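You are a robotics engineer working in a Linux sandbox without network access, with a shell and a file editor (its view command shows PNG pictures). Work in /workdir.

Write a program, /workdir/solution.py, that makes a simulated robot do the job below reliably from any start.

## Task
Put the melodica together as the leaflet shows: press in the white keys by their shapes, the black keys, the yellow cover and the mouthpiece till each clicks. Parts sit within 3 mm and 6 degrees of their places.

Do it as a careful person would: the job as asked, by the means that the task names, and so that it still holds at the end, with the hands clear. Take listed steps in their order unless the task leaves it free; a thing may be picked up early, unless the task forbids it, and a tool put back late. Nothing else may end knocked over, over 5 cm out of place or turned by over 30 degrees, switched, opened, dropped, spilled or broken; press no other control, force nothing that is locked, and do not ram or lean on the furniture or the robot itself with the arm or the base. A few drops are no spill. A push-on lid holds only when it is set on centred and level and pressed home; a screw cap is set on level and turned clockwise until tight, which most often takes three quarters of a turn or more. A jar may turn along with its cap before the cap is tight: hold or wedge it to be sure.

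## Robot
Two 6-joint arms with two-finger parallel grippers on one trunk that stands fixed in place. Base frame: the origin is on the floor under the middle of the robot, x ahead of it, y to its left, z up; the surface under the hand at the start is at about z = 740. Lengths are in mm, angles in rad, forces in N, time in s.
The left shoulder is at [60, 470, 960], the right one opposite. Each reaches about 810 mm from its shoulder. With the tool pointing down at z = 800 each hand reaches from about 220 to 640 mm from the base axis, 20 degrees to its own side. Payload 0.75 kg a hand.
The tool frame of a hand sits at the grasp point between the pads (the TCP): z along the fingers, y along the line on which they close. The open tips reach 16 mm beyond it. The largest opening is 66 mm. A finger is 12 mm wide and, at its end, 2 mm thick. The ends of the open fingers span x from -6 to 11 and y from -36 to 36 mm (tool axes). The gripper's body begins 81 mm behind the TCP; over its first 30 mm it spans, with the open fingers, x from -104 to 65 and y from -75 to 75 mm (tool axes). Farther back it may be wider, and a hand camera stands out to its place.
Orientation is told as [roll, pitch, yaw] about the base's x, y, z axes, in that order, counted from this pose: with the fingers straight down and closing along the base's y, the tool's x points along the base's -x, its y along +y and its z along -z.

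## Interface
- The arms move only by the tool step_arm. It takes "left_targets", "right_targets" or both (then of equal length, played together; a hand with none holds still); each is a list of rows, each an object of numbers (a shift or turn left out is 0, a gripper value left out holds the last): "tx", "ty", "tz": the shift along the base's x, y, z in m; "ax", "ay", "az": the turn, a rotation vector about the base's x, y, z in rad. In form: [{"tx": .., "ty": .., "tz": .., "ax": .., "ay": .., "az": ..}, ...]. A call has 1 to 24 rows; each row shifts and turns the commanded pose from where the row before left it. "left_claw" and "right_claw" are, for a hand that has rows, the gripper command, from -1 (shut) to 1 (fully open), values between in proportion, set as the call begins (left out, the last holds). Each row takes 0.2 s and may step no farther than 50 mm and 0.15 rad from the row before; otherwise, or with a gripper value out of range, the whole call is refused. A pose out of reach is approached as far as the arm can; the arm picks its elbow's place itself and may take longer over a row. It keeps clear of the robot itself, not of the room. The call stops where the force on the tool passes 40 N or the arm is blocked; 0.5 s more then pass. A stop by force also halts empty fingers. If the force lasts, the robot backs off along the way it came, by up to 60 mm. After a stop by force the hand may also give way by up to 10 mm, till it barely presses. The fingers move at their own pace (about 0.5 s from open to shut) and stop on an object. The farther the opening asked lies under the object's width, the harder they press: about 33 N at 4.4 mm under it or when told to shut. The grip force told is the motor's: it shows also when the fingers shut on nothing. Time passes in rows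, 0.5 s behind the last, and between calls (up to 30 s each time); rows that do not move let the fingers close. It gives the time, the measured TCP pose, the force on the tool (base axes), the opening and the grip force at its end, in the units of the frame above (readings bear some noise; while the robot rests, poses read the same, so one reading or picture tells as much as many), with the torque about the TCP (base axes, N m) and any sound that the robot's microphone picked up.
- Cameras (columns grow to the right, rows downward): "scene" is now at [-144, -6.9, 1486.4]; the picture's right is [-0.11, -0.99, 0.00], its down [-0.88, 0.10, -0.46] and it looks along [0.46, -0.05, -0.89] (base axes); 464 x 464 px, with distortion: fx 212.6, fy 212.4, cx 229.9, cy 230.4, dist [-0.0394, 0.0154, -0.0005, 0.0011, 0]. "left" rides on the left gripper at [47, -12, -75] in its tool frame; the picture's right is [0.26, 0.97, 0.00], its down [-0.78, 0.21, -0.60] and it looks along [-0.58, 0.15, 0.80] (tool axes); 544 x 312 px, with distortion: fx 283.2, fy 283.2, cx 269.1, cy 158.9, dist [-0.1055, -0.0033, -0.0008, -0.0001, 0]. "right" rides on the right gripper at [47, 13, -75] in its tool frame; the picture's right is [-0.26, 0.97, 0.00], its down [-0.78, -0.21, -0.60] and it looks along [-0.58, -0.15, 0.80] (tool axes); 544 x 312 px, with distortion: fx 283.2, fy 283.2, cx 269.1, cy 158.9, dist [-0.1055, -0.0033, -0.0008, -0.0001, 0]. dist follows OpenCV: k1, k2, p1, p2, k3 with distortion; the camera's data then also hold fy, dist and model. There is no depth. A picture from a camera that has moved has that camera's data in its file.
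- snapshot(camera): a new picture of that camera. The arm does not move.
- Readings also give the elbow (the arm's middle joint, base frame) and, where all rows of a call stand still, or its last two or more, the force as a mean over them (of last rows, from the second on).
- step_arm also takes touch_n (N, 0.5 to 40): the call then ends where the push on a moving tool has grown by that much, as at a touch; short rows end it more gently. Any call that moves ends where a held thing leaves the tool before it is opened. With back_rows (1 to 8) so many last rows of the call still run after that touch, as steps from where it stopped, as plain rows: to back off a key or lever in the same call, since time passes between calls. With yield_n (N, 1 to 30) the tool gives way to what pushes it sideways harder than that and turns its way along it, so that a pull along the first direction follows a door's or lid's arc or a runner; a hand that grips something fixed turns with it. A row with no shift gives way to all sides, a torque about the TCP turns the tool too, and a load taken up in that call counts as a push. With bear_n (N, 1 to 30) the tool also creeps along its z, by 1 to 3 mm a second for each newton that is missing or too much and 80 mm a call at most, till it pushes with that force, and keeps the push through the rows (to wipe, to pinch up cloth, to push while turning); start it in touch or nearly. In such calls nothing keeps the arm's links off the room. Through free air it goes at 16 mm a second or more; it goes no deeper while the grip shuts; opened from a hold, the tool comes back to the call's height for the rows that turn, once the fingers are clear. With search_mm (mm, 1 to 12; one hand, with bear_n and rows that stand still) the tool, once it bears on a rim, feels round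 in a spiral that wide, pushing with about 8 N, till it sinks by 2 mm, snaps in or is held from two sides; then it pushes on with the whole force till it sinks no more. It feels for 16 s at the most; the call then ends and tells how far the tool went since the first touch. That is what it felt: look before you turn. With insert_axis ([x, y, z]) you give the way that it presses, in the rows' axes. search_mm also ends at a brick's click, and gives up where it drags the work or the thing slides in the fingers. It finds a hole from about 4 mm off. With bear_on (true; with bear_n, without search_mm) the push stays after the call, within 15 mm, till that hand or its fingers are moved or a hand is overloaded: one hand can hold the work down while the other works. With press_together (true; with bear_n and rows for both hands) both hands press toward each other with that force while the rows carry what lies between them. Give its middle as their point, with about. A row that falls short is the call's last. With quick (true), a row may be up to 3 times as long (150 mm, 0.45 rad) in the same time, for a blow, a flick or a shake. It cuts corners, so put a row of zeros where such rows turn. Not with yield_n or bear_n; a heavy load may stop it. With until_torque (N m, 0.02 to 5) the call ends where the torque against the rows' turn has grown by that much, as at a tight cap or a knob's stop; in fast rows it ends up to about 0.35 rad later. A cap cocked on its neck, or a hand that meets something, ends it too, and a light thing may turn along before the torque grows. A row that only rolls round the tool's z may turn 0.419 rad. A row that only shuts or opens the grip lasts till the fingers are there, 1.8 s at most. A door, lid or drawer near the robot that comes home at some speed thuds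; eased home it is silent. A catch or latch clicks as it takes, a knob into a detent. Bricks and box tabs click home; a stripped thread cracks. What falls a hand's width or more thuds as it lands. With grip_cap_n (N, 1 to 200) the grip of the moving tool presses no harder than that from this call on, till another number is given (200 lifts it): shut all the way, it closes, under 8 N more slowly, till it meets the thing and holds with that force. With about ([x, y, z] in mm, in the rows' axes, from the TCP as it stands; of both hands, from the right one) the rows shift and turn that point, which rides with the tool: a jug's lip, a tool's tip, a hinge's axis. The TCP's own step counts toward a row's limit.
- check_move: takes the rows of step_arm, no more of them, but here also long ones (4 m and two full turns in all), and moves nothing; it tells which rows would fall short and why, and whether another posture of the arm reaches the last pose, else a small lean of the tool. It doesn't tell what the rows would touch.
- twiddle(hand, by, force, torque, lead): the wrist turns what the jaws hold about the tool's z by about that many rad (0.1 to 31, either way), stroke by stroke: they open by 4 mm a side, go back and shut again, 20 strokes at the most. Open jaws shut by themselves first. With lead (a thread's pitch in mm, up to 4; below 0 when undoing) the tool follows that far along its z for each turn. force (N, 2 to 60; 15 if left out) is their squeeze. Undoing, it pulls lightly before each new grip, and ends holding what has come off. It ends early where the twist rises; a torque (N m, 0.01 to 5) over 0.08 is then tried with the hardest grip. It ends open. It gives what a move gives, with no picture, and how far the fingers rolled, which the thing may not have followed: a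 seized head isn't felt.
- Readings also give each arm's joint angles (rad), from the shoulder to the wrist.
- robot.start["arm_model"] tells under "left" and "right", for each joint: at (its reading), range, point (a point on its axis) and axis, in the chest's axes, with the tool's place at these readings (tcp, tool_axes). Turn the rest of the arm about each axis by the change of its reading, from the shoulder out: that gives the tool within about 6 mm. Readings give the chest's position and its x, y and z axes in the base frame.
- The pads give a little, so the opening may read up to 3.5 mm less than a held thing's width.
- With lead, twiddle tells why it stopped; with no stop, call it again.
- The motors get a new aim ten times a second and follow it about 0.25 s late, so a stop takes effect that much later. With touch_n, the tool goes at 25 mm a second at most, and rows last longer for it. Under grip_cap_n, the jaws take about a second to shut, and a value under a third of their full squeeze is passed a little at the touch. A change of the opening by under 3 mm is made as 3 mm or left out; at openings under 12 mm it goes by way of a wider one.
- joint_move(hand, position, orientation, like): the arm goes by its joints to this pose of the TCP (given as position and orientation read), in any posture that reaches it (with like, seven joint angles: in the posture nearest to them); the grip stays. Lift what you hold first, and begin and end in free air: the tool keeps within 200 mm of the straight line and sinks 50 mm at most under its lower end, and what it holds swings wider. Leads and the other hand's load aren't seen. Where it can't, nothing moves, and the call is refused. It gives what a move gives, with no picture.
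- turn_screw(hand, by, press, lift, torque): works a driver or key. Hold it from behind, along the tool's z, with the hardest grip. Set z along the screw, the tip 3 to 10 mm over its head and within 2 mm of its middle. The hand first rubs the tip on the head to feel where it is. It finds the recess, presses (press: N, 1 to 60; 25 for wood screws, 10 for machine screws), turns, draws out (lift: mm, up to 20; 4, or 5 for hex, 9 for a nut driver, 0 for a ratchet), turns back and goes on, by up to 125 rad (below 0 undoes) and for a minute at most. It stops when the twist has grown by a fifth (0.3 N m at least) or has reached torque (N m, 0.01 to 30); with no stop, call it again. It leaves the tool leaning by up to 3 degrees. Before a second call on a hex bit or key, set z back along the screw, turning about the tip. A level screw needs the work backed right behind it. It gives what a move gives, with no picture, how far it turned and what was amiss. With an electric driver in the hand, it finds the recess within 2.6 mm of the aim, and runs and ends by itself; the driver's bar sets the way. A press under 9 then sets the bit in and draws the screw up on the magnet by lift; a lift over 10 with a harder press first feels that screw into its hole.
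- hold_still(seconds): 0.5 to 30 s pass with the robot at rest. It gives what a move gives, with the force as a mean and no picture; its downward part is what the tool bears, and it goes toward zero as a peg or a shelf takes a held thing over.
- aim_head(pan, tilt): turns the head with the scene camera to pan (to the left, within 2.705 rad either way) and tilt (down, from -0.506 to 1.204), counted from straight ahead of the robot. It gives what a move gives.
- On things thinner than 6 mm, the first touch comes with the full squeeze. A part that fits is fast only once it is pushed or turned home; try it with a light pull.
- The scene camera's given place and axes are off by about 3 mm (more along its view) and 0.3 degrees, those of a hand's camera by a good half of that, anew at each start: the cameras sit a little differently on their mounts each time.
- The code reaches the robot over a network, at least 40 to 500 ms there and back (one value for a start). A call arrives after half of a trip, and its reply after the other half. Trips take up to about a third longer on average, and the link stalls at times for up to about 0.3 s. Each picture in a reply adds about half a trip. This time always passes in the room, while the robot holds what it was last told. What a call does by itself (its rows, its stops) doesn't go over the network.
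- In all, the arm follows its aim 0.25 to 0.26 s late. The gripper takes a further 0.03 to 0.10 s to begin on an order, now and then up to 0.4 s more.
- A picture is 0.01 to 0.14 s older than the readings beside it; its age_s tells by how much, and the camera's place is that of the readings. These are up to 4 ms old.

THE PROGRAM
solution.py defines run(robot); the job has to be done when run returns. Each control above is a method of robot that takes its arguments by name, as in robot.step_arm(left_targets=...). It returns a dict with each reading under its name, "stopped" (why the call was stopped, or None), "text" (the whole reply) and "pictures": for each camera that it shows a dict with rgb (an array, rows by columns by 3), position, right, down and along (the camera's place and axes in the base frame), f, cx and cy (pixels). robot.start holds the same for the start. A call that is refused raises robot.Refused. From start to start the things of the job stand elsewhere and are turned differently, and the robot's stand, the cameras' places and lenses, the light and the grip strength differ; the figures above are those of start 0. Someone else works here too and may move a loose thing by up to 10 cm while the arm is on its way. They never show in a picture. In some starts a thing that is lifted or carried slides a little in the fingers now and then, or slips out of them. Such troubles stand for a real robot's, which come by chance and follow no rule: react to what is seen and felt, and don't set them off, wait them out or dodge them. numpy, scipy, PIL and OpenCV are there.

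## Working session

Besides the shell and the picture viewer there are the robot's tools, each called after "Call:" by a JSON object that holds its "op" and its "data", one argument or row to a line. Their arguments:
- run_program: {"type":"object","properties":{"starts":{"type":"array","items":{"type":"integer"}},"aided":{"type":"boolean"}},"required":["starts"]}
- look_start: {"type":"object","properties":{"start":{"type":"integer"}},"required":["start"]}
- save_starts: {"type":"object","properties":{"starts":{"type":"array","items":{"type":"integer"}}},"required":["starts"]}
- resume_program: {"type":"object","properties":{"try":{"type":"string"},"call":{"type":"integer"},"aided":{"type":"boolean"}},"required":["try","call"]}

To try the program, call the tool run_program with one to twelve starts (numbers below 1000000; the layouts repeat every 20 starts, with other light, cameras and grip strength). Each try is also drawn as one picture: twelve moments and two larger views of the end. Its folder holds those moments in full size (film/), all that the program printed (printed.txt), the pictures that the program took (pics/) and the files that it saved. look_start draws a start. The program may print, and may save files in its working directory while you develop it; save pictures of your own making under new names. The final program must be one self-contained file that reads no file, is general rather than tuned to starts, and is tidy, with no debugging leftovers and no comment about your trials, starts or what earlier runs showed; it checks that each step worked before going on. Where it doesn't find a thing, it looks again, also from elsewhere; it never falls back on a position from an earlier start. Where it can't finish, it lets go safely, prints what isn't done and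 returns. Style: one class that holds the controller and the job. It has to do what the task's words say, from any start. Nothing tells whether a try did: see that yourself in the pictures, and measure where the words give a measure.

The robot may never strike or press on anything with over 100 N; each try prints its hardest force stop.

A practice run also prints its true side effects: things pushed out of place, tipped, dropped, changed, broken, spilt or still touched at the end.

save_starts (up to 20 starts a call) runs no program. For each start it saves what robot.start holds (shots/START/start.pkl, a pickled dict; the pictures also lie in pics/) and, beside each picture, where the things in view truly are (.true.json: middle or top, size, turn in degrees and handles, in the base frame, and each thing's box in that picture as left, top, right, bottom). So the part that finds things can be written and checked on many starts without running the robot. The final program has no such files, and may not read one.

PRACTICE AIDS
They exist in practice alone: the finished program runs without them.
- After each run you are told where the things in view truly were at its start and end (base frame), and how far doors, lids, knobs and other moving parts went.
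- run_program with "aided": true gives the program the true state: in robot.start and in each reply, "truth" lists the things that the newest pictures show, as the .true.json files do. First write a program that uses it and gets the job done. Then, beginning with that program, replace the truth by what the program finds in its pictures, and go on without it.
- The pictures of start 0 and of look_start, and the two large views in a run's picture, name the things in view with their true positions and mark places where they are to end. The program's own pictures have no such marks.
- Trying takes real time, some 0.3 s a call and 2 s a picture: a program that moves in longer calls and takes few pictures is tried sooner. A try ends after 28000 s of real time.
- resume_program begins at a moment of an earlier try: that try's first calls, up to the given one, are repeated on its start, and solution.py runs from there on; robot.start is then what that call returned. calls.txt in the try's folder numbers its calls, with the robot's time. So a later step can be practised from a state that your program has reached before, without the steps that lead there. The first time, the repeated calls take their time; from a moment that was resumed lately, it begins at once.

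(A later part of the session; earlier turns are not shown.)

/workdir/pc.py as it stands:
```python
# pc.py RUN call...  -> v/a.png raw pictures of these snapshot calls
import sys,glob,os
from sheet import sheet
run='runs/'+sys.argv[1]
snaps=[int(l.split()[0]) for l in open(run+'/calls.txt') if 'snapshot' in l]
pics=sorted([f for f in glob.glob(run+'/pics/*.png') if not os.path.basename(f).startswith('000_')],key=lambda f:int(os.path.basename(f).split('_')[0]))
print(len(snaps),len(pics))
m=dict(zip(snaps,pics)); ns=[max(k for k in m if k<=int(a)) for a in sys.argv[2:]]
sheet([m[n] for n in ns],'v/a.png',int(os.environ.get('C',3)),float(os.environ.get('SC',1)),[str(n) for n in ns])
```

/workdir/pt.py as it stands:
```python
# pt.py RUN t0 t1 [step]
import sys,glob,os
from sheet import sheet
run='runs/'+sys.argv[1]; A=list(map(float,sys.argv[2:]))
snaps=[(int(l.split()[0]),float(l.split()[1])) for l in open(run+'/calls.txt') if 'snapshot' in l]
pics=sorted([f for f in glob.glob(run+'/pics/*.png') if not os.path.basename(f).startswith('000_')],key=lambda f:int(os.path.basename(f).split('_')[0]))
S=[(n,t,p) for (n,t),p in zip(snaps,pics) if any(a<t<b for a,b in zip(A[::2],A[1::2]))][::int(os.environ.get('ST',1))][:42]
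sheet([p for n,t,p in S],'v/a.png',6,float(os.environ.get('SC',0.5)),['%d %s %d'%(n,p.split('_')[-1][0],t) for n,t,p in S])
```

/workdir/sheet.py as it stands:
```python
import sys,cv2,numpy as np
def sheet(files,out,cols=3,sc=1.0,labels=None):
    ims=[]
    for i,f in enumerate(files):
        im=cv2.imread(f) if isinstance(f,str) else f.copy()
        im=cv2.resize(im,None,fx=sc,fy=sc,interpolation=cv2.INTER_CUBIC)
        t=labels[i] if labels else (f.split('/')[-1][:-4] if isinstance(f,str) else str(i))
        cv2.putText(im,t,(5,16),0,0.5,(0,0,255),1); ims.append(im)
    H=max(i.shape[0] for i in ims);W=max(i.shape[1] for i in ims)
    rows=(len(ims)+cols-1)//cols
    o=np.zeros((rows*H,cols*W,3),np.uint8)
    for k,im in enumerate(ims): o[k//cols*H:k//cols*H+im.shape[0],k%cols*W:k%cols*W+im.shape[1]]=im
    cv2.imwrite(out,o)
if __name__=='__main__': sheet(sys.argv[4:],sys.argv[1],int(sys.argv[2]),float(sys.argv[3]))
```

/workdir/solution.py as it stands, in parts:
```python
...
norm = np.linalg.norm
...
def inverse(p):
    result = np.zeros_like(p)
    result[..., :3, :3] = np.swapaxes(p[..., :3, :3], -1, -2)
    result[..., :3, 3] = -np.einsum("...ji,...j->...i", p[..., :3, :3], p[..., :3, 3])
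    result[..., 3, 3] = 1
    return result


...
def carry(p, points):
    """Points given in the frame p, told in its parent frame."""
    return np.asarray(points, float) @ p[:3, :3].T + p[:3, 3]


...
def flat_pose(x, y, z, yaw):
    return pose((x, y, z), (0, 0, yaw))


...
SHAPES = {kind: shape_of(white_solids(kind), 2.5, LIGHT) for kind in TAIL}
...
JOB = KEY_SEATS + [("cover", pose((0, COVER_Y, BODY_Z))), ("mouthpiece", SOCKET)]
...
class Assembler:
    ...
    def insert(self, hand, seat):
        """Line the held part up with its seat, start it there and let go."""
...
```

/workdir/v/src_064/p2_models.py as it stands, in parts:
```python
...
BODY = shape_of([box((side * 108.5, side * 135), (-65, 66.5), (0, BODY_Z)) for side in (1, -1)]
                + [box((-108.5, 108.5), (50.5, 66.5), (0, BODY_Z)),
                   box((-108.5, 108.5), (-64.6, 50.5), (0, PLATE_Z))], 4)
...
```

View /workdir/v/a1.png

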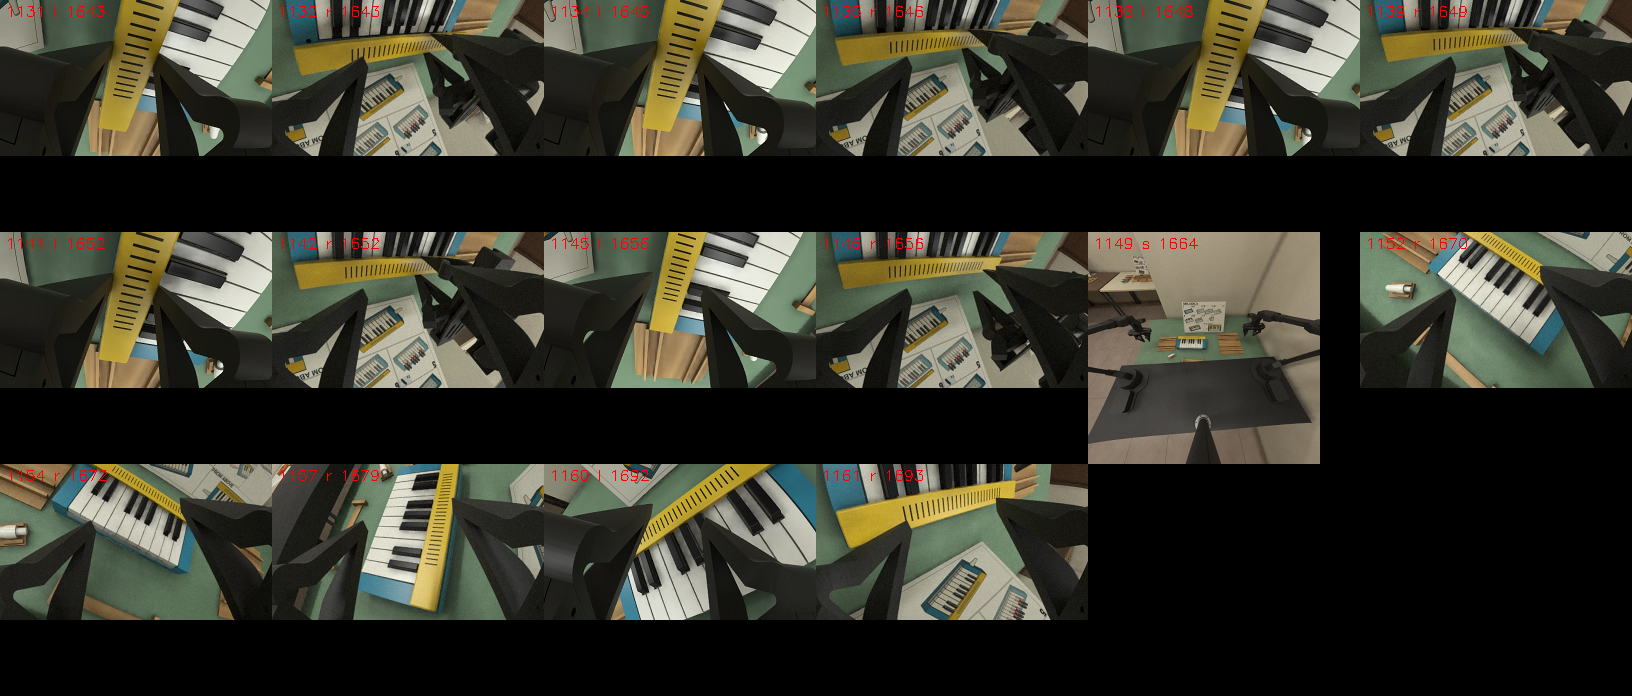

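View /workdir/v/a2.png

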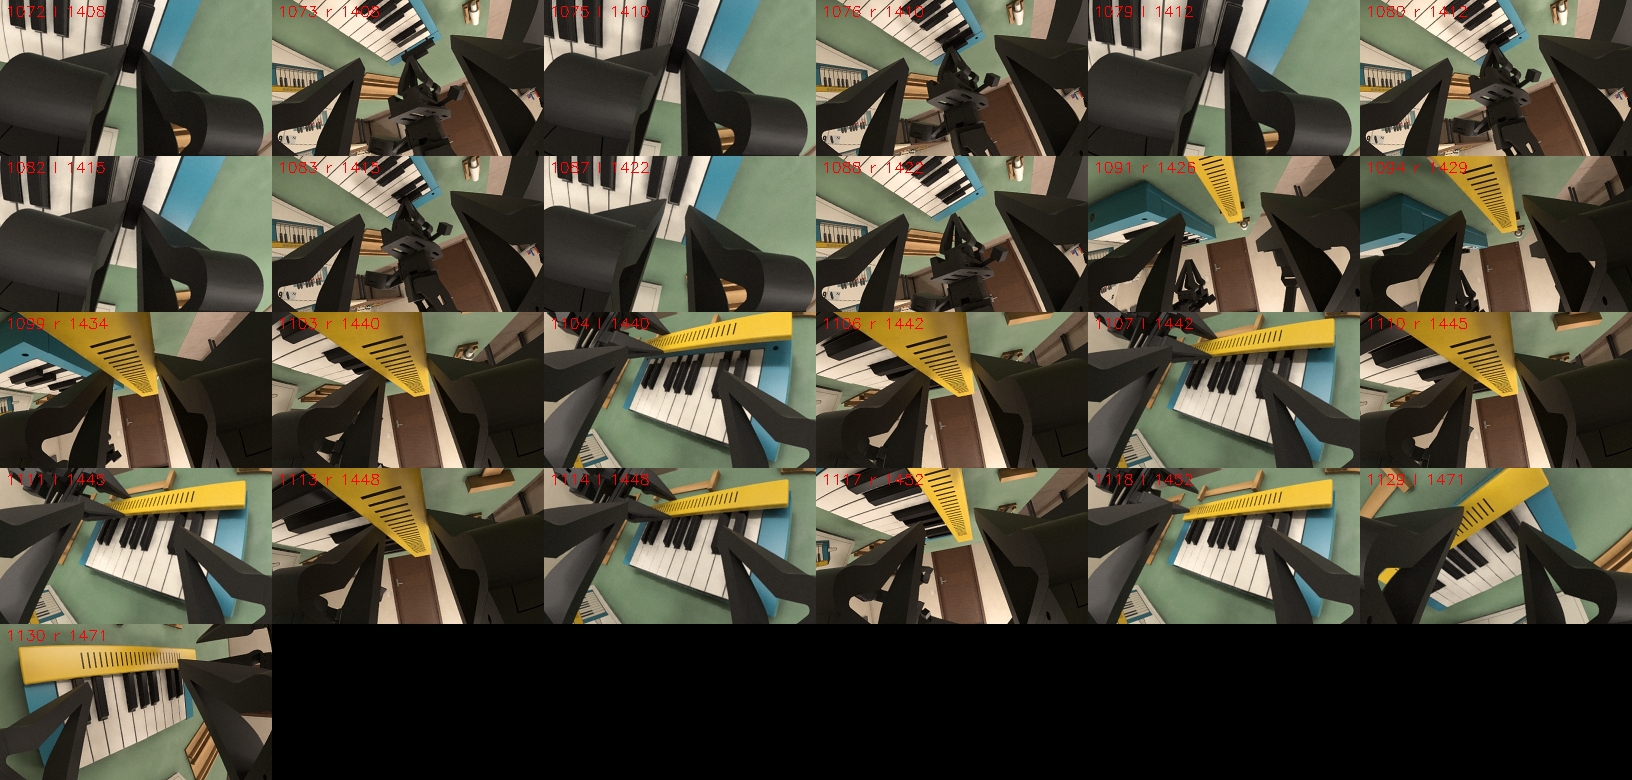

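```bash
cd /workdir && python pc.py 065_start1115 1145 1146 1152 1157 1160 1161 && cp v/a.png v/a1.png; python pt.py 065_start1115 1694 1830 && cp v/a.png v/a2.png
```

```text
461 461
```

View /workdir/v/a1.png

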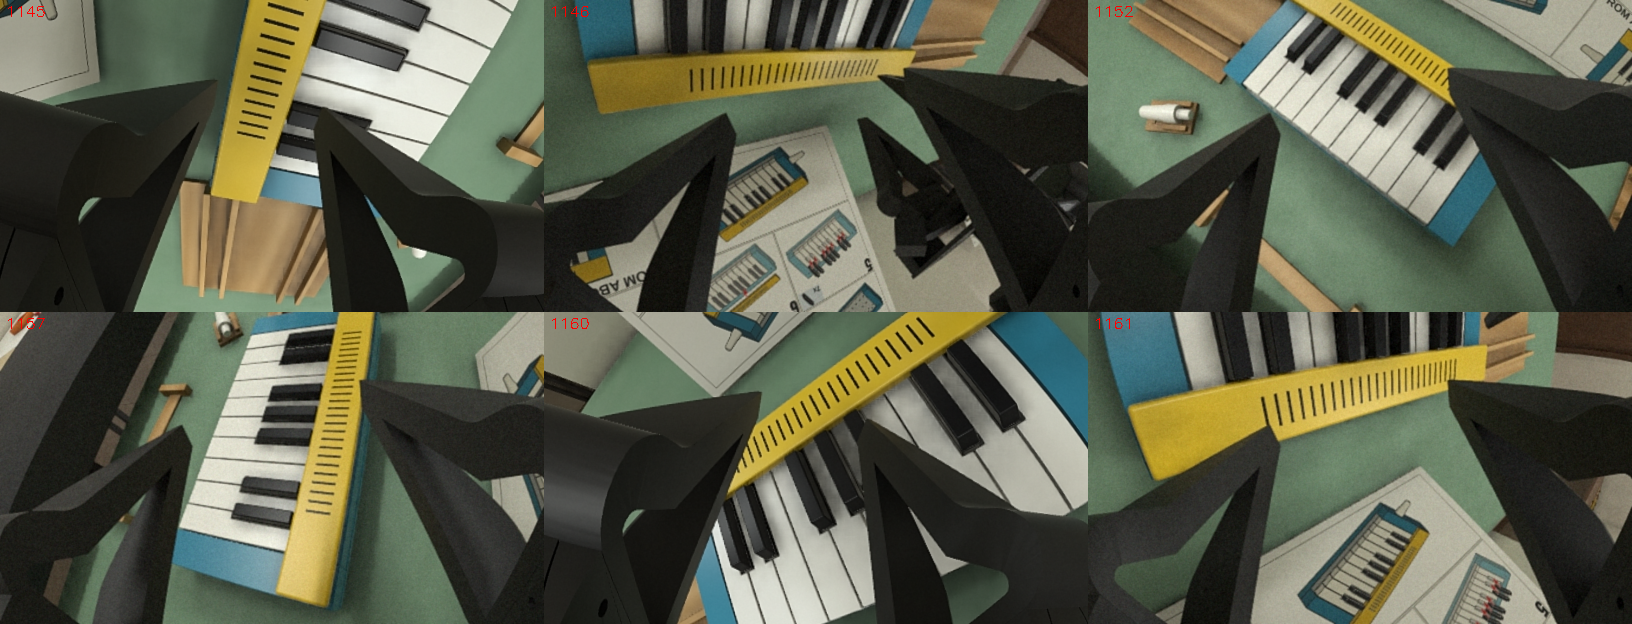

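View /workdir/v/a2.png

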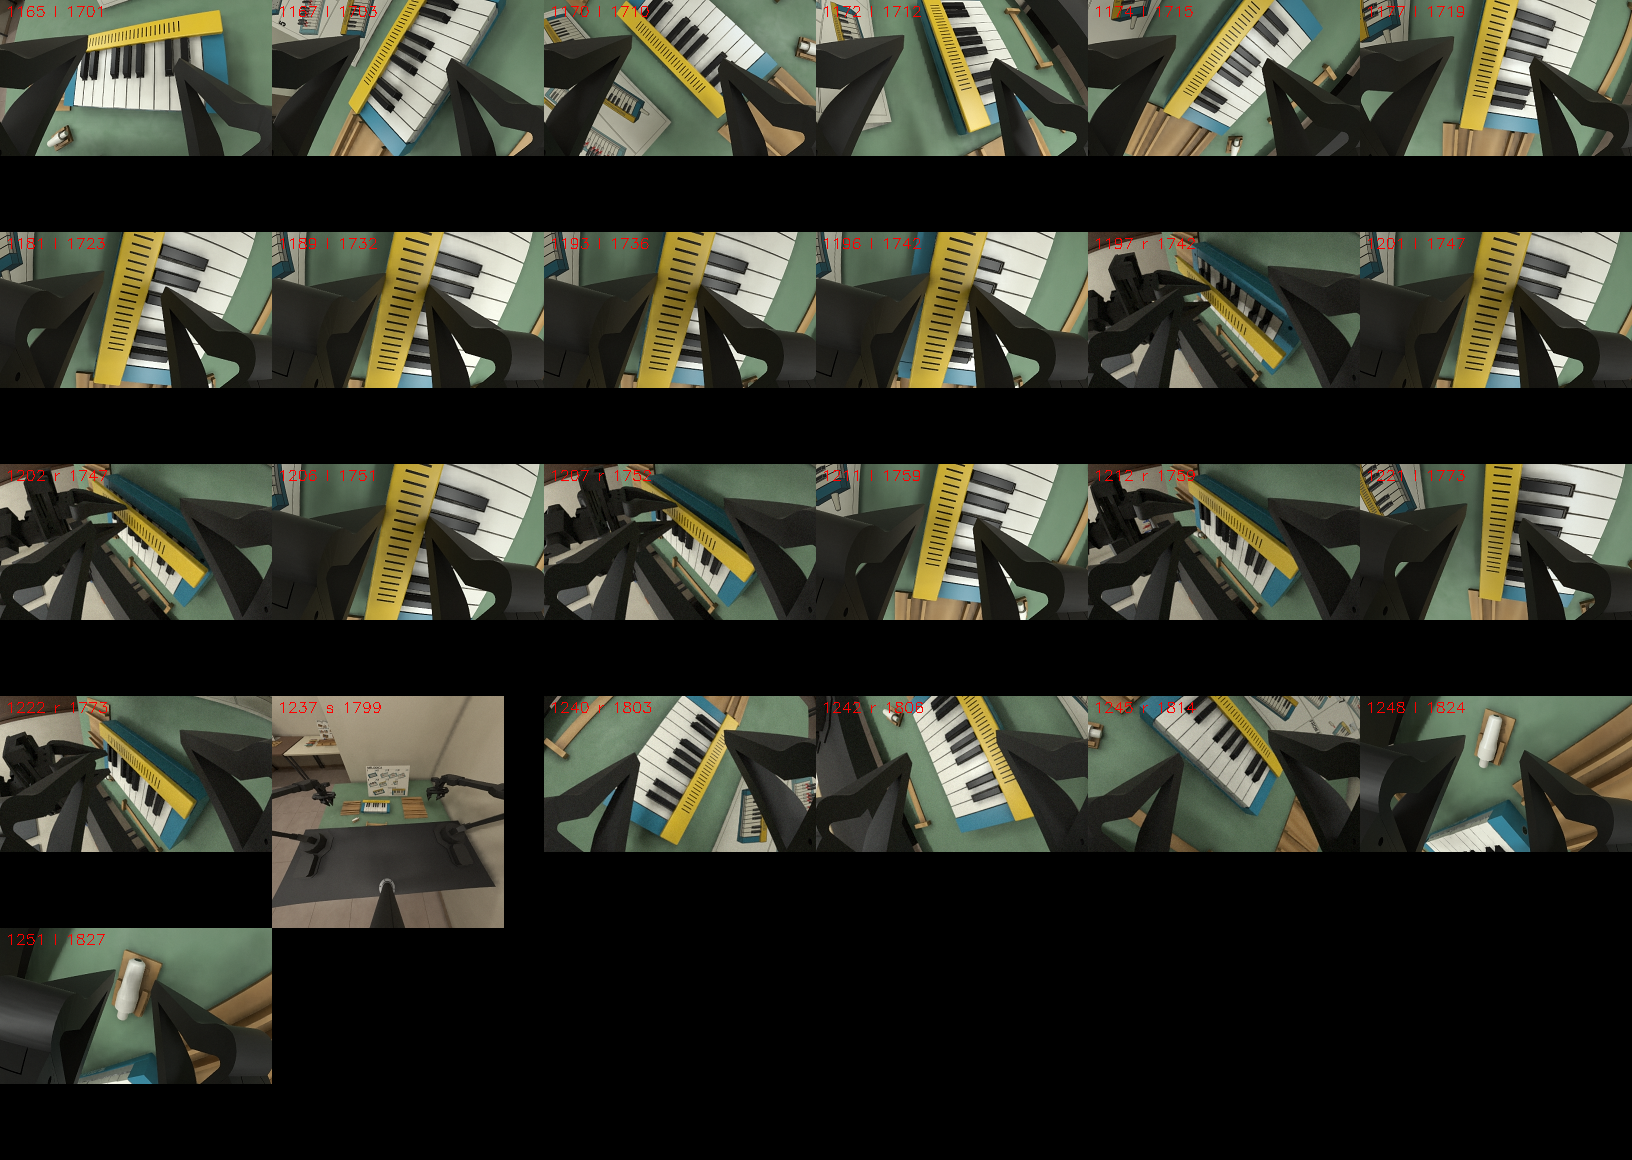

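```bash
cd /workdir && SC=0.45 python pt.py 065_start1116 1295 1306 1715 1760 1800 1840 && cp v/a.png v/a1.png; SC=0.45 python pt.py 065_start1120 240 256 895 935 && cp v/a.png v/a2.png
cat > v/meas.py <<'EOF'
import numpy as np,sys
sys.path.insert(0,'/workdir')
import solution as S
D={1102:((500,-10,-89),"491 87 765 492 1 766 494 -106 765 493 -63 765 491 66 766 493 -20 766 492 44 766 492 23 766 494 -85 766 493 -42 766 516 -9 770 516 -31 770 514 77 770 517 -95 770 516 12 770"),
1105:((421,62,95),"431 30 766 435 -13 766 433 9 766 423 116 766 421 137 766 429 52 766 425 95 766 437 -34 766 427 73 766 420 159 766 406 60 770 400 125 770 413 -25 770 398 146 770 403 82 770"),
1107:((494,-28,-91),"486 5 765 486 -17 766 485 -124 766 487 69 766 487 48 765 485 -103 765 486 26 765 485 -81 765 486 -38 766 485 -60 766 509 -49 770 510 -6 770 509 37 770 510 58 770 509 -28 770"),
1108:((439,-7,-88),"428 89 765 429 68 766 432 -40 766 430 25 766 433 -83 766 431 -18 766 429 46 766 432 -61 765 431 3 766 434 -104 766 454 -7 770 453 15 770 452 58 770 455 -28 770 456 -71 770"),
1109:((447,-8,-91),"440 89 765 438 -83 766 438 -105 765 439 24 766 439 -19 766 439 3 765 440 46 766 438 -62 765 440 67 766 439 -40 766 462 13 770 463 78 770 462 -30 770 463 56 770 462 -8 770"),
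1110:((493,-41,-105),"471 -91 766 488 -29 766 460 -133 766 494 -8 766 505 33 766 465 -112 766 477 -70 766 511 54 766 482 -50 765 500 12 765 513 -25 770 485 -128 770 530 38 770 524 17 770 507 -45 770"),
1111:((415,-117,90),"423 -149 766 422 -41 766 422 -84 766 422 -63 766 422 -106 765 423 -192 765 422 -20 766 423 -213 766 423 -127 766 423 -170 766 400 -95 770 400 -181 770 399 -31 770 400 -138 770 400 -203 770"),
1114:((399,-130,-90),"392 -184 766 391 -141 765 392 -227 766 391 -33 766 392 -205 766 391 -119 765 391 -76 765 391 -98 766 391 -55 766 391 -162 766 414 -108 770 415 -151 770 414 -65 770 415 -216 770 414 -130 770"),
1115:((417,75,-95),"412 108 766 416 151 765 402 -20 766 417 172 766 404 1 766 409 65 765 414 130 765 405 22 766 411 87 766 407 44 766 428 10 770 433 74 770 426 -12 770 438 138 770 431 53 770"),
1116:((478,-19,74),"476 -52 766 482 -31 766 470 -72 766 459 -114 766 464 -93 766 506 52 766 494 10 766 500 31 765 488 -10 766 512 73 766 463 -14 770 457 -35 770 446 -76 770 440 -97 770 487 68 770"),
1118:((422,-53,84),"435 -1 766 428 -65 766 433 -22 765 426 -86 765 438 21 766 421 -129 766 440 42 765 419 -150 765 431 -43 766 424 -108 765 398 -137 770 407 -52 770 400 -116 770 410 -30 770 416 34 770"),
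1120:((420,-51,-97),"406 -103 766 421 25 766 408 -82 766 424 46 766 411 -60 766 413 -39 765 418 4 766 416 -18 766 403 -124 765 400 -146 765 435 -53 770 445 33 770 437 -31 770 432 -74 770 425 -138 770")}
C={b:np.array([S.carry(p,(S.SHAPES[k].corners.min(0)+S.SHAPES[k].corners.max(0))/2) for k,p in S.JOB[:17] if (k=='black')==b]) for b in (False,True)}
for s,((x,y,a),t) in D.items():
    P=S.carry(S.inverse(S.flat_pose(x,y,740,np.radians(a))),np.array(t.split(),float).reshape(-1,3))
    d=[np.linalg.norm(C[i>=10]-p,axis=1) for i,p in enumerate(P)]
    print(s,'worst %.1f mm'%max(e.min() for e in d),'distinct seats',len({(i>=10,e.argmin()) for i,e in enumerate(d)}))
EOF
python v/meas.py
```

```text
1102 worst 1.9 mm distinct seats 15
1105 worst 1.6 mm distinct seats 15
1107 worst 2.8 mm distinct seats 15
1108 worst 2.6 mm distinct seats 15
1109 worst 2.4 mm distinct seats 15
1110 worst 2.2 mm distinct seats 15
1111 worst 1.8 mm distinct seats 15
1114 worst 1.8 mm distinct seats 15
1115 worst 2.0 mm distinct seats 15
1116 worst 1.8 mm distinct seats 15
1118 worst 2.2 mm distinct seats 15
1120 worst 2.3 mm distinct seats 15
```

View /workdir/v/a1.png

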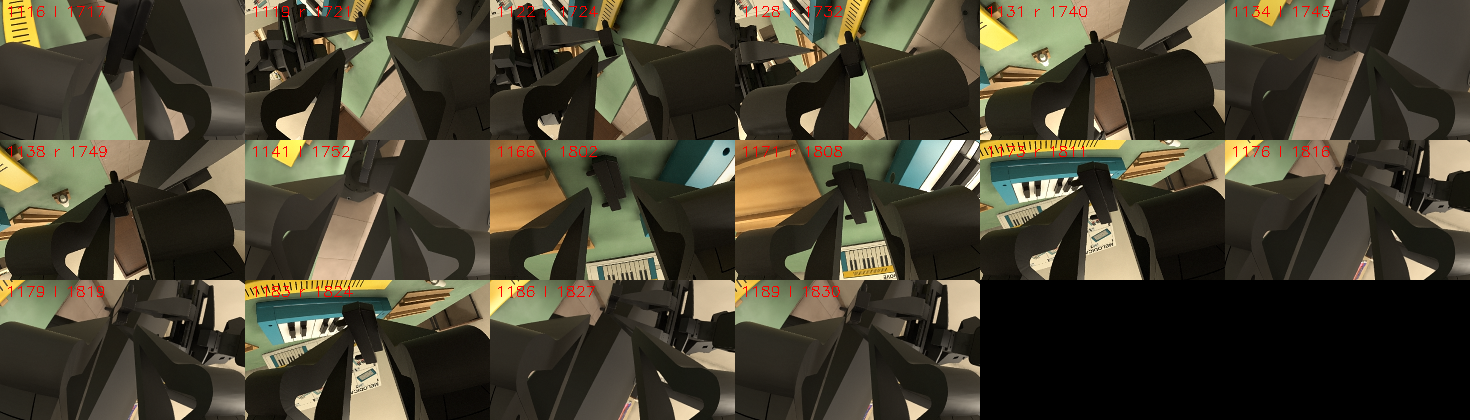

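View /workdir/v/a2.png

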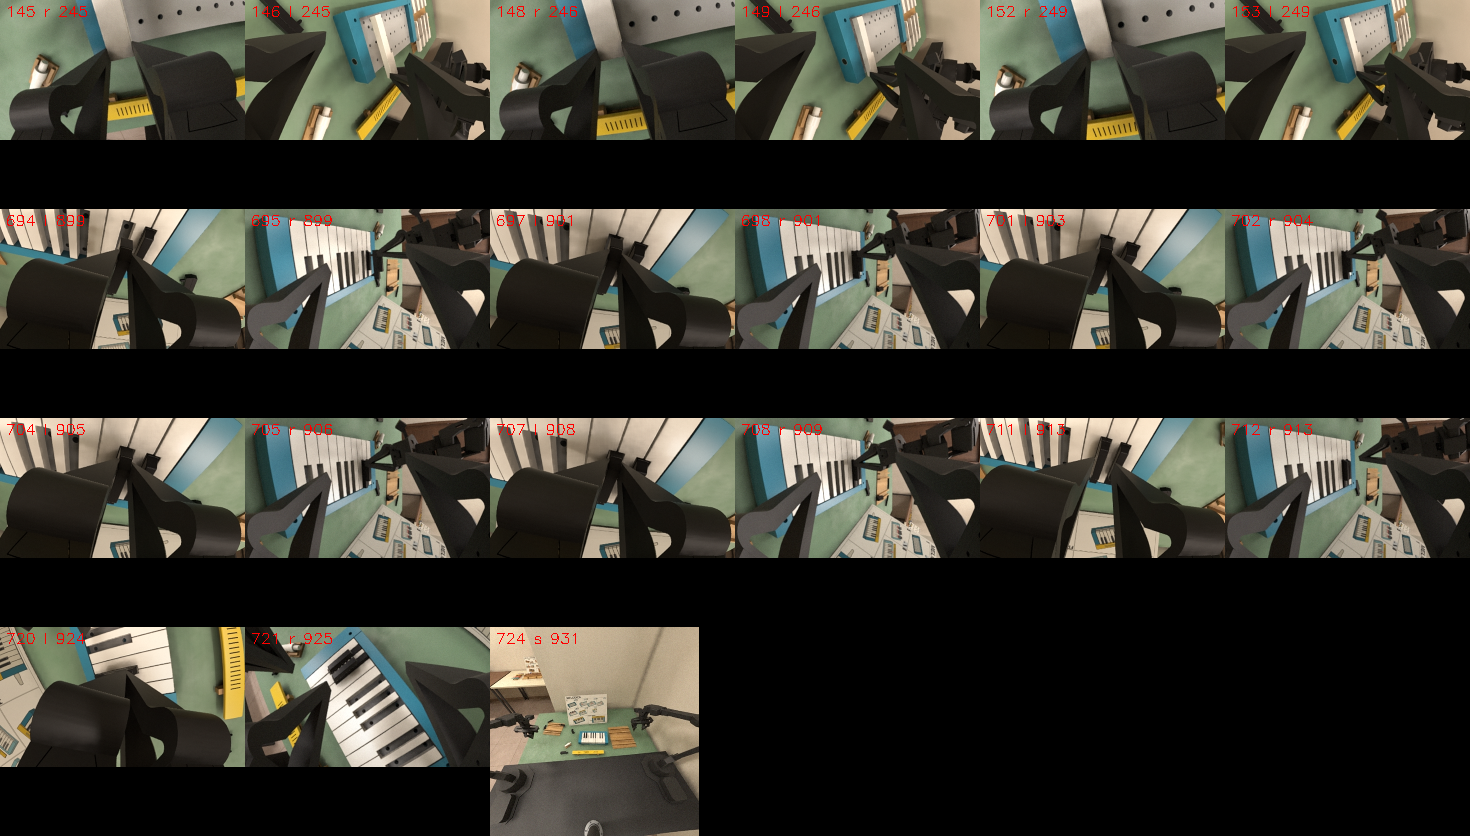

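```bash
cd /workdir && cat >> v/meas.py <<'EOF'
E=[]
for s,((x,y,a),t) in D.items():
    P=S.carry(S.inverse(S.flat_pose(x,y,740,np.radians(a))),np.array(t.split(),float).reshape(-1,3))
    E.append([p-C[i>=10][np.linalg.norm(C[i>=10]-p,axis=1).argmin()] for i,p in enumerate(P)])
E=np.array(E); print('mean white',E[:,:10].mean((0,1)).round(2),'black',E[:,10:].mean((0,1)).round(2))
print('model body box',S.BODY.corners.min(0),S.BODY.corners.max(0))
print('worst about the mean',np.linalg.norm(E-E.mean((0,1)),axis=2).max().round(2))
EOF
python v/meas.py | tail -3; grep -n "was stopped" -B22 -A3 src/p5_controller.py | head -90
for x in "1003 165" "1004 968" "1006 526"; do set -- $x; echo == $1; awk -v n=$2 '{k=substr($1,2)+0; if(k>=n-6&&k<=n+1) print}' runs/064_start$1/trace.txt | cut -c1-170; done
```

```text
mean white [-0.04 -1.19 -0.28] black [-0.09 -1.3  -0.3 ]
model body box [-135.  -65.    0.] [135.   66.5  36.5]
worst about the mean 1.62
339-                    return nodes[path]
340-                lengths[blocked] = 0
341-        return None
342-
343-    def travel(self, hand, tool):
344-        """Take a hand to a pose through free air; the other hand, if empty, makes way for it."""
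345-        goal, other = self.joints_for(hand, tool), OTHER[hand]
346-        if joint_room(goal) <= 0:
347-            raise Setback("the %s hand does not reach there" % hand)
348-        idle = not self.arms[other].held and effort_between(self.arms[other].q, REST[other]) > 20
349-        if idle and self.arm_room(hand, goal, self.arm_obstacles(other))[0] < 20:
350-            self.make_way(other, self.arm_obstacles(hand, goal))
351-        corners = self.route(hand, goal)
352-        if corners is None and idle:
353-            self.drive(other, self.route(other, REST[other]))
354-            corners = self.route(hand, goal)
355-        self.drive(hand, corners)
356-
357-    def drive(self, hand, corners):
358-        if corners is None:
359-            raise Setback("there is no way for the %s hand" % hand)
360-        if not self.follow({hand: self.timed(hand, corners, 1.1 if self.arms[hand].held else 1.6)}, quick=True):
361:            raise Setback("the %s hand was stopped on its way" % hand)
362-
363-    def make_way(self, hand, solids):
364-        """Draw a hand back toward its resting place till it is well clear of the solids."""
== 1003
#161 t270 take left 0.95 170 26.97 [-2.7 1.3 -0.2 -0.0 0.3 -0.6]
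#163 t272 UPSET None
#165 t275 SETBACK the left hand was stopped
#166 t276 MARK 0 cpu 42.22
== 1004
#963 t1309 body 0.80 [-0.7 -0.2 -0.2 0.0 -0.0 -0.1] 0.00
#963 t1309 bodies ((0.77 1021) (0.84 893)) [-0.2 -0.4 0.1 0.1 -0.0 -0.0]
#963 t1309 inspect 0.84 104 4.48 0.45 [-0.1 0.0 4.3 -0.6 -0.1 -0.8]
#968 t1317 SETBACK the right hand was stopped
#968 t1317 MARK 14 cpu 127.32
== 1006
#521 t806 take left 0.90 96 8.68 [-0.6 0.1 -0.9 -0.1 -0.0 0.1]
#526 t813 SETBACK the left hand was stopped
#526 t813 MARK 9 cpu 61.44
#526 t813 CHAIN right 11.15 ([-0.0 -48.7 -0.1] [-0.0 0.7 -0.7]) ([2.7 13.6 8.7] [0.0 -0.3 -1.0])
```

```bash
cd /workdir && grep -n 'hand was stopped"' -B24 -A3 src/p*.py | cut -d- -f3- | head -60; sed -n 130,260p src/p5_controller.py
python - <<'EOF'
import re
for s,a,b,h in ((1003,162,166,'left'),(1004,964,969,'right'),(1006,522,527,'left')):
    t=open(f'/workdir/runs/064_start{s}/texts.txt').read()
    for blk in re.split(r'\n(?=#\d+ )',t):
        n=int(blk.split()[0][1:])
        if a<=n<=b: print(' | '.join(l.replace(h+'_','') for l in blk.split('\n') if l.startswith(('#',h+'_position',h+'_ft',h+'_joint',h+'_width','stopped'))))
    print()
EOF
```

```text
            fit = fit_edges([self.look(hand)], self.work(), self.body, reaches=(14, 9, 5, 3),
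                            screens=self.load_solids(hand, self.tool(hand)), **self.body_prior(4, 2))
            self.note("lifted", fit.share, fit.count)
            if fit.count > 60 and fit.share < 0.42:
                self.body_astray = True
                self.doubts.append(start[:3, 3])
                self.straight(hand, start, 4, free=False)
                self.let_go(hand, held.width + 6)
                raise Setback("the part is fast in the body")
        for again in (False, True, True, True):
            goal = self.above(hand, self.tool(hand))
            if again and apart(goal, self.tool(hand))[0] < 4:
                break
            if again: self.note("low", hand, apart(goal, self.tool(hand))[0])
            self.straight(hand, goal, free=again)

    def settle(self, hand, goal, within=1.2):
        """Go straight to a pose, and again while the readings put the tool beside it."""
        gap = np.inf
        for _ in range(4):
            stopped = not self.straight(hand, goal)
            before, gap = gap, apart(self.tool(hand), goal)[0]
            if stopped or gap > max(4.5, 0.8 * before):
                self.forget_command(hand)
src/p8_handling.py:42:                raise Setback("the %s hand was stopped" % hand)
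            if gap < within:
                break

        return view_of({"rgb": np.zeros(arm.size)}, 1, arm.lens, arm.mount, finger_solids(FULL_OPENING))

    def overview(self, picture=None):
        """A picture from the scene camera, with the robot masked."""
        picture = picture or self.robot.snapshot(camera="scene")["pictures"]["scene"]
        return view_of(picture, balance([picture["rgb"]]), lens_of(picture), camera_pose(picture),
                       TRUNK + self.leaflet_solids + self.arm_obstacles("left") + self.arm_obstacles("right"))

    # ------------------------------------------------------------ driving

    def send(self, commands, **options):
        """Take the hands' commanded poses through these poses, one a row."""
        rows = {}
        for hand, poses in commands.items():
            steps = [step_between(a, b) for a, b in zip([self.arms[hand].command, *poses], poses)]
            rows[hand + "_targets"] = [
                dict(zip(("tx", "ty", "tz", "ax", "ay", "az"), map(float, step / [1e3, 1e3, 1e3, 1, 1, 1])))
                for step in steps]
        self.reading = self.robot.step_arm(**rows, **options)
        self.clicks += any(line.startswith("heard") and ("snap" in line or "click" in line)
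                           for line in self.reading["text"].splitlines())
        for hand, poses in commands.items():
            self.arms[hand].command, self.arms[hand].q = poses[-1], backward(hand, self.read_tool(hand))
        upset = HANDS if self.reading["stopped"] else commands if "short by" in self.reading["text"] else ()
        for hand in upset:
            self.forget_command(hand)
        if upset: self.note("UPSET", self.reading["stopped"])
        for hand, arm in self.arms.items():
            if arm.held and self.opening(hand) < 2.5:
                arm.held = None
                self.doubts.append(self.tool(hand)[:3, 3])
                raise Setback("the part slipped out of the fingers")
        return not upset

    def forget_command(self, hand):
        """The robot may have moved the commanded pose by itself: start again from the reading."""
        arm = self.arms[hand]
        arm.way = np.zeros(6)
        arm.command = self.command_for(hand, arm.q, arm.way)
        arm.drive_cover[:6, :6] += np.diag((3 * DRIVE_SPREAD[:6]) ** 2)

    def command_for(self, hand, q, way):
        """The commanded pose that brings joints, moving this way, to rest at q."""
        return forward(hand, q + drive_terms(q, way) @ self.arms[hand].drive[6:])[0]

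    def learn_drive(self, hand, way, travel, doubt):
        """Kalman update of sag and friction from the joints that have just slid to rest."""
        arm = self.arms[hand]
        keep = np.r_[np.ones(24), [np.exp(-travel / 0.3)] * 6]
        arm.drive *= keep
        arm.drive_cover = arm.drive_cover * np.outer(keep, keep) + np.diag(DRIVE_SPREAD ** 2 * (1.0002 - keep ** 2))
        slid = np.abs(way) > 0.99
        rows = np.hstack([np.linalg.inv(jacobian(hand, arm.q)), drive_terms(arm.q, way)])[slid]
        jitter = rows[:, :6] * JITTER
        surprise = (backward(hand, arm.command) - arm.q)[slid] - rows @ arm.drive
        spread = rows @ arm.drive_cover @ rows.T + jitter @ jitter.T + np.eye(len(rows)) * (0.0012 * doubt) ** 2
        gain = arm.drive_cover @ rows.T @ np.linalg.inv(spread)
        limit = 3 * np.sqrt(np.diag(spread))
        arm.drive += gain @ np.clip(surprise, -limit, limit)
        arm.drive_cover -= gain @ rows @ arm.drive_cover
        arm.command = pose(arm.command[:3, 3] - arm.drive[:3],
                           pose(turn=-arm.drive[3:6])[:3, :3] @ arm.command[:3, :3])
        arm.drive[:6] = 0

    def follow(self, paths, rest=1, free=True, **options):
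        """Move the joints through paths, one point a row, making up for sag and friction."""
        count = max(len(path) for path in paths.values()) + rest
        commands, starts, runs = {}, {}, {}
        for hand, path in paths.items():
            arm = self.arms[hand]
            starts[hand], runs[hand], commands[hand] = arm.q, np.zeros(6), []
            for before, q in zip([arm.q, *path], path):
                runs[hand] = np.where(runs[hand] * (q - before) >= 0, runs[hand], 0) + q - before
                arm.way = np.clip(runs[hand] / 0.0015, -1, 1)
                commands[hand].append(self.command_for(hand, q, arm.way))
            commands[hand] += commands[hand][-1:] * (count - len(path))
        commands = self.within_row_limits(commands, 2.9 if options.get("quick") else 1.0)
        count = len(next(iter(commands.values())))
        for rows in np.array_split(np.arange(count), (count + 23) // 24):
            if not self.send({hand: [poses[i] for i in rows] for hand, poses in commands.items()}, **options):
                return False
        if free:
            for hand in paths:
                moved, way = self.arms[hand].q - starts[hand], self.arms[hand].way
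                way = np.where((np.abs(way) < 0.99) & (np.abs(moved) > 0.003) & (np.abs(moved) < 0.02), np.sign(moved), way)
                self.learn_drive(hand, way, norm(moved), 4.0 if options.get("quick") else 1.0)
        return True

    def within_row_limits(self, commands, scale):
        """The same commands, with rows that are too long cut up."""
        result = {hand: [self.arms[hand].command] for hand in commands}
        for poses in zip(*commands.values()):
            gaps = [apart(result[hand][-1], p) for hand, p in zip(commands, poses)]
            pieces = int(max(max(shift / 49, turn / 0.147) for shift, turn in gaps) / scale) + 1
            for hand, p in zip(commands, poses):
                last = result[hand][-1]
                result[hand] += [blend(last, p, (k + 1) / pieces) for k in range(pieces)]
        return {hand: poses[1:] for hand, poses in result.items()}

    def line(self, hand, goal, pace):
        """Joint path that takes the tool straight to a pose, pace mm a row."""
        start = self.tool(hand)
        shift, turn = apart(start, goal)
        count = int(max(shift, 300 * turn) / pace) + 1
        return self.joints_for(hand, np.array([blend(start, goal, (k + 1) / count) for k in range(count)]))

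    def straight(self, hand, goal, pace=12.0, **options):
        return self.follow({hand: self.line(hand, goal, pace)}, **options)

    def timed(self, hand, corners, speed):
        """Rows along a polyline of joint angles, eased in and out."""
        fine = np.vstack([corners[:1]] + [np.linspace(a, b, 21)[1:] for a, b in zip(corners, corners[1:])])
        tools = forward(hand, fine)[0]
        gaps = np.array([apart(a, b) for a, b in zip(tools, tools[1:])])
        effort = np.maximum((gaps / [45, 0.14]).max(1), np.abs(np.diff(fine, axis=0)).max(1) / 0.16)
        done = np.r_[0, np.cumsum(effort + 1e-9)] / speed
        count = int(done[-1]) + 3
        pace = np.minimum(np.minimum(np.arange(1, count + 1) / 2, np.arange(count, 0, -1) ** 2 / 7), 1)
        marks = np.cumsum(pace) / pace.sum() * done[-1]
        return np.array([np.interp(marks, done, column) for column in fine.T]).T

    def grip(self, hand, opening, rows=2, force=FULL_GRIP):
        options = {hand + "_claw": float(np.clip(2 * opening / FULL_OPENING - 1, -1, 1))}
        if force != self.arms[hand].grip_force:
            options["grip_cap_n"] = self.arms[hand].grip_force = force
        return self.send({hand: [self.arms[hand].command] * rows}, **options)

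    # ------------------------------------------------------------ paths

    def true_joints(self, hand, q):
        return q + self.arms[hand].errors[6:12]
#162 step_arm {'targets': 1, 'claw': -0.02121212121212135} | position: [249.8, 78.8, 824.5] | ft_force: [-2.0, 6.6, 4.5] | width: 31.8 | joint angles: [1.379, 0.414, 0.0, 2.019, -1.04, 0.702, -1.67]
#163 step_arm {'targets': 4} | position: [254.0, 77.0, 821.1] | ft_force: [-1.0, 6.3, 6.1] | width: 31.5 | joint angles: [1.368, 0.429, 0.0, 2.011, -1.056, 0.693, -1.655]
#164 step_arm {'targets': 3, 'claw': -0.02121212121212135} | position: [254.0, 77.0, 821.1] | ft_force: [-1.4, 6.3, 7.0] | width: 31.5 | joint angles: [1.368, 0.429, 0.0, 2.011, -1.056, 0.693, -1.655]
#165 step_arm {'targets': 6} | position: [228.7, 85.9, 851.6] | ft_force: [2.2, -8.1, -5.8] | width: 31.8 | joint angles: [1.431, 0.326, 0.0, 2.044, -0.955, 0.771, -1.728]
#166 step_arm {'right_targets': 3} | position: [228.7, 85.9, 851.6] | ft_force: [1.6, -9.0, -5.9] | width: 31.8 | joint angles: [1.431, 0.326, 0.0, 2.044, -0.955, 0.771, -1.728]

#964 step_arm {'targets': 1, 'claw': -1.0} | position: [413.9, -125.5, 853.8] | ft_force: [-3.2, -2.3, 2.2] | width: 0.0 | joint angles: [0.597, 0.831, 0.0, 1.061, 0.443, 1.587, -1.386]
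#965 step_arm {'left_targets': 9, 'quick': True} | position: [413.9, -125.5, 853.8] | ft_force: [-3.0, -2.1, 2.3] | width: 0.0 | joint angles: [0.597, 0.831, 0.0, 1.061, 0.443, 1.587, -1.386]
#966 step_arm {'targets': 7, 'quick': True} | position: [376.8, -67.3, 830.4] | ft_force: [10.6, 13.6, -4.1] | width: 0.0 | joint angles: [0.894, 0.675, 0.0, 1.333, 0.033, 1.101, -1.436]
#967 step_arm {'targets': 3} | position: [375.9, -69.1, 809.7] | ft_force: [-4.5, -5.0, 2.8] | width: 0.0 | joint angles: [0.894, 0.712, 0.0, 1.34, 0.03, 1.073, -1.438]
#968 step_arm {'targets': 2} | position: [380.9, -64.8, 819.3] | ft_force: [0.1, 1.3, -6.8] | width: 0.0 | joint angles: [0.892, 0.703, 0.0, 1.321, 0.026, 1.08, -1.433]
#969 step_arm {'targets': 20, 'quick': True} | position: [377.7, -52.8, 894.1] | ft_force: [8.1, 10.4, -2.1] | width: 0.0 | joint angles: [0.878, 0.529, 0.0, 1.381, 0.127, 1.04, 2.192]

#522 step_arm {'targets': 1, 'claw': -0.1863636363636363} | position: [235.4, 52.4, 906.9] | ft_force: [4.4, -11.5, -1.3] | width: 27.0 | joint angles: [1.227, 0.258, 0.0, 1.784, -0.162, 0.848, 0.372]
#523 step_arm {'targets': 4} | position: [243.2, 48.3, 871.5] | ft_force: [-3.1, 8.8, 1.1] | width: 27.0 | joint angles: [1.213, 0.34, 0.0, 1.791, -0.175, 0.77, 0.377]
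#524 step_arm {'targets': 2} | position: [245.7, 42.3, 877.8] | ft_force: [0.7, -2.4, -5.7] | width: 27.0 | joint angles: [1.215, 0.337, 0.0, 1.775, -0.18, 0.766, 0.382]
#525 step_arm {'targets': 3, 'claw': -0.1863636363636363} | position: [245.7, 42.3, 877.8] | ft_force: [1.2, -2.5, -5.5] | width: 27.0 | joint angles: [1.215, 0.337, 0.0, 1.775, -0.18, 0.766, 0.382]
#526 step_arm {'targets': 7} | position: [232.7, 48.3, 927.0] | ft_force: [1.8, -0.3, -6.4] | width: 27.0 | joint angles: [1.237, 0.225, 0.0, 1.766, -0.168, 0.871, 0.379]
#527 step_arm {'right_targets': 4, 'quick': True} | position: [232.7, 48.3, 927.0] | ft_force: [1.0, -1.2, -6.3] | width: 27.0 | joint angles: [1.237, 0.225, 0.0, 1.766, -0.168, 0.871, 0.379]
```

```bash
cd /workdir && sed -n 32,50p src/p8_handling.py; python - <<'EOF'
import re
for s,a,b,h in ((1003,163,163,'left'),(1004,958,968,'right'),(1006,514,524,'left')):
    t=open(f'/workdir/runs/064_start{s}/texts.txt').read()
    for blk in re.split(r'\n(?=#\d+ )',t):
        n=int(blk.split()[0][1:])
        if a<=n<=b: print(' | '.join(l for l in blk.split('\n') if l.startswith(('#',h+'_position',h+'_ft')) or not l.startswith(('left','right','chest','head','time')))[:330])
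    print()
EOF
```

```text
            self.straight(hand, goal, free=again)

    def settle(self, hand, goal, within=1.2):
        """Go straight to a pose, and again while the readings put the tool beside it."""
        gap = np.inf
        for _ in range(4):
            stopped = not self.straight(hand, goal)
            before, gap = gap, apart(self.tool(hand), goal)[0]
            if stopped or gap > max(4.5, 0.8 * before):
                self.forget_command(hand)
                raise Setback("the %s hand was stopped" % hand)
            if gap < within:
                break

    def let_go(self, hand, opening):
        """Open the fingers and draw them back."""
        self.arms[hand].held = None
        self.grip(hand, opening, 3)
        self.straight(hand, self.tool(hand) @ pose(-WITHDRAWAL * UP), 9, free=False)
#163 step_arm {'left_targets': 4} | left_position: [254.0, 77.0, 821.1] | left_ft_force: [-1.0, 6.3, 6.1]

#958 snapshot {'camera': 'left'} | 
#959 snapshot {'camera': 'right'} | 
#960 step_arm {'left_targets': 3, 'left_claw': -0.5212121212121212} | right_position: [413.7, -125.7, 854.2] | right_ft_force: [-11.4, -7.5, 0.2]
#961 step_arm {'left_targets': 7} | right_position: [413.7, -125.6, 854.2] | right_ft_force: [-11.0, -7.3, 0.7]
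#962 snapshot {'camera': 'left'} | 
#963 snapshot {'camera': 'right'} | 
#964 step_arm {'right_targets': 1, 'right_claw': -1.0} | right_position: [413.9, -125.5, 853.8] | right_ft_force: [-3.2, -2.3, 2.2]
#965 step_arm {'left_targets': 9, 'quick': True} | right_position: [413.9, -125.5, 853.8] | right_ft_force: [-3.0, -2.1, 2.3]
#966 step_arm {'right_targets': 7, 'quick': True} | right_position: [376.8, -67.3, 830.4] | right_ft_force: [10.6, 13.6, -4.1]
#967 step_arm {'right_targets': 3} | right_position: [375.9, -69.1, 809.7] | right_ft_force: [-4.5, -5.0, 2.8]
#968 step_arm {'right_targets': 2} | right_position: [380.9, -64.8, 819.3] | right_ft_force: [0.1, 1.3, -6.8]

#514 snapshot {'camera': 'right'} | 
#515 step_arm {'left_targets': 9, 'quick': True} | left_position: [469.6, 197.3, 907.7] | left_ft_force: [11.8, -7.8, -1.2]
#516 step_arm {'right_targets': 17, 'quick': True} | left_position: [469.6, 197.3, 907.7] | left_ft_force: [13.4, -7.7, -3.0]
#517 step_arm {'right_targets': 16, 'quick': True} | left_position: [469.7, 197.5, 907.7] | left_ft_force: [12.3, -8.7, -1.6]
#518 snapshot {'camera': 'right'} | 
#519 step_arm {'left_targets': 1, 'left_claw': 0.23787878787878802} | left_position: [469.7, 197.5, 907.7] | left_ft_force: [12.3, -8.9, -1.9]
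#520 step_arm {'left_targets': 9, 'quick': True} | left_position: [235.6, 52.6, 906.8] | left_ft_force: [4.6, -12.6, -2.2]
#521 snapshot {'camera': 'left'} | 
#522 step_arm {'left_targets': 1, 'left_claw': -0.1863636363636363} | left_position: [235.4, 52.4, 906.9] | left_ft_force: [4.4, -11.5, -1.3]
#523 step_arm {'left_targets': 4} | left_position: [243.2, 48.3, 871.5] | left_ft_force: [-3.1, 8.8, 1.1]
#524 step_arm {'left_targets': 2} | left_position: [245.7, 42.3, 877.8] | left_ft_force: [0.7, -2.4, -5.7]
```

```bash
cd /workdir && cmp solution.py runs/065_start1102/solution.py && echo "same as tested"; python - <<'EOF'
import ast,re,collections
src=open('solution.py').read(); t=ast.parse(src)
words=collections.Counter(re.findall(r'\w+',src))
print('imports',[ast.unparse(n) for n in ast.walk(t) if isinstance(n,(ast.Import,ast.ImportFrom))])
print('classes',[n.name for n in ast.walk(t) if isinstance(n,ast.ClassDef)])
print('unused defs',[n.name for n in ast.walk(t) if isinstance(n,ast.FunctionDef) and words[n.name]<2])
print('unused globals',[x.id for n in t.body if isinstance(n,ast.Assign) for g in n.targets for x in ast.walk(g) if isinstance(x,ast.Name) and words[x.id]<2])
for f in ast.walk(t):
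    if isinstance(f,ast.FunctionDef):
        st={x.id for x in ast.walk(f) if isinstance(x,ast.Name) and isinstance(x.ctx,ast.Store)}|{a.arg for a in f.args.args}
        ld={x.id for x in ast.walk(f) if isinstance(x,ast.Name) and isinstance(x.ctx,ast.Load)}
        u=st-ld-{'_','self'}
        if u: print('unused local',f.name,u)
print('attrs once',sorted({x.attr for x in ast.walk(t) if isinstance(x,ast.Attribute) and isinstance(x.ctx,ast.Store) and words[x.attr]<2}))
print([l.strip() for l in src.split('\n') if 'print(' in l])
EOF
sed -n 1,30p solution.py; grep -n "#" solution.py | grep -v -- "-----" | cut -c1-150 | head -60
```

```text
same as tested
imports ['import collections', 'import contextlib', 'import functools', 'import itertools', 'from types import SimpleNamespace as Record', 'import cv2', 'import numpy as np', 'from scipy.linalg import block_diag', 'from scipy.sparse.csgraph import connected_components, dijkstra', 'from scipy.spatial import ConvexHull, cKDTree', 'from scipy.spatial.transform import Rotation']
classes ['Setback', 'Assembler']
unused defs ['__init__']
unused globals []
unused local arm_solids {'wrist'}
attrs once []
['print("Part %d, at %.0f s: %s." % (min(len(self.seated) + 1, len(JOB)), self.reading["time_s"], trouble))', 'print("Stopped: %s. Not in place: %s." % (trouble, ", ".join("%d x %s" % (n, name) for name, n in left.items())))', 'print("All parts are in place.")']
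"""Assemble the melodica with two arms, guided by model fits in the camera pictures.

Lengths are in mm and angles in rad; a pose is a 4 x 4 matrix. The body's frame
has x from the mouthpiece end along the keyboard, y toward the back wall and z
up from the table. Each part's frame lies parallel to it once the part is home.
"""
import collections
import contextlib
import functools
import itertools
from types import SimpleNamespace as Record

import cv2
import numpy as np
from scipy.linalg import block_diag
from scipy.sparse.csgraph import connected_components, dijkstra
from scipy.spatial import ConvexHull, cKDTree
from scipy.spatial.transform import Rotation

cv2.setNumThreads(1)
norm = np.linalg.norm
DEG = np.pi / 180
UP = np.array([0.0, 0.0, 1.0])
HANDS = ("left", "right")
OTHER = {"left": "right", "right": "left"}
SIDE = {"left": 1.0, "right": -1.0}


class Setback(Exception):
    """A step did not work and has to be tried anew."""
408:# The gaps between black keys that are just as wide as a fingertip, which would wedge in them.
459:# The body's walls are teal, its plate is pale, and its front has both colours.
462:# How the body may lie when one of its edges rests on something.
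481:# The turns that leave a part as it is, and the way that it goes into its seat.
487:# How far from home a part stands at the mouth of its seat, and when it is started so that it stays.
1155:# Where fingers can hold a part: the axis that they close along, and the block between them.
1290:# Shift and turn of the arm's foot, joint offsets, and the joints' give per N m.
1293:# Offset of the command, sag per N m, dead band, dead band per N m, and a local remainder.
1300:# With the elbow straighter than this, the readings may be farther off than the error model tells.
1302:# Pushing: the joints' stiffness in N mm per rad, the forces tried in turn, and one push's course.
1350:# From the resting posture, this raises the wrist to where it can swing a long part any way.
```

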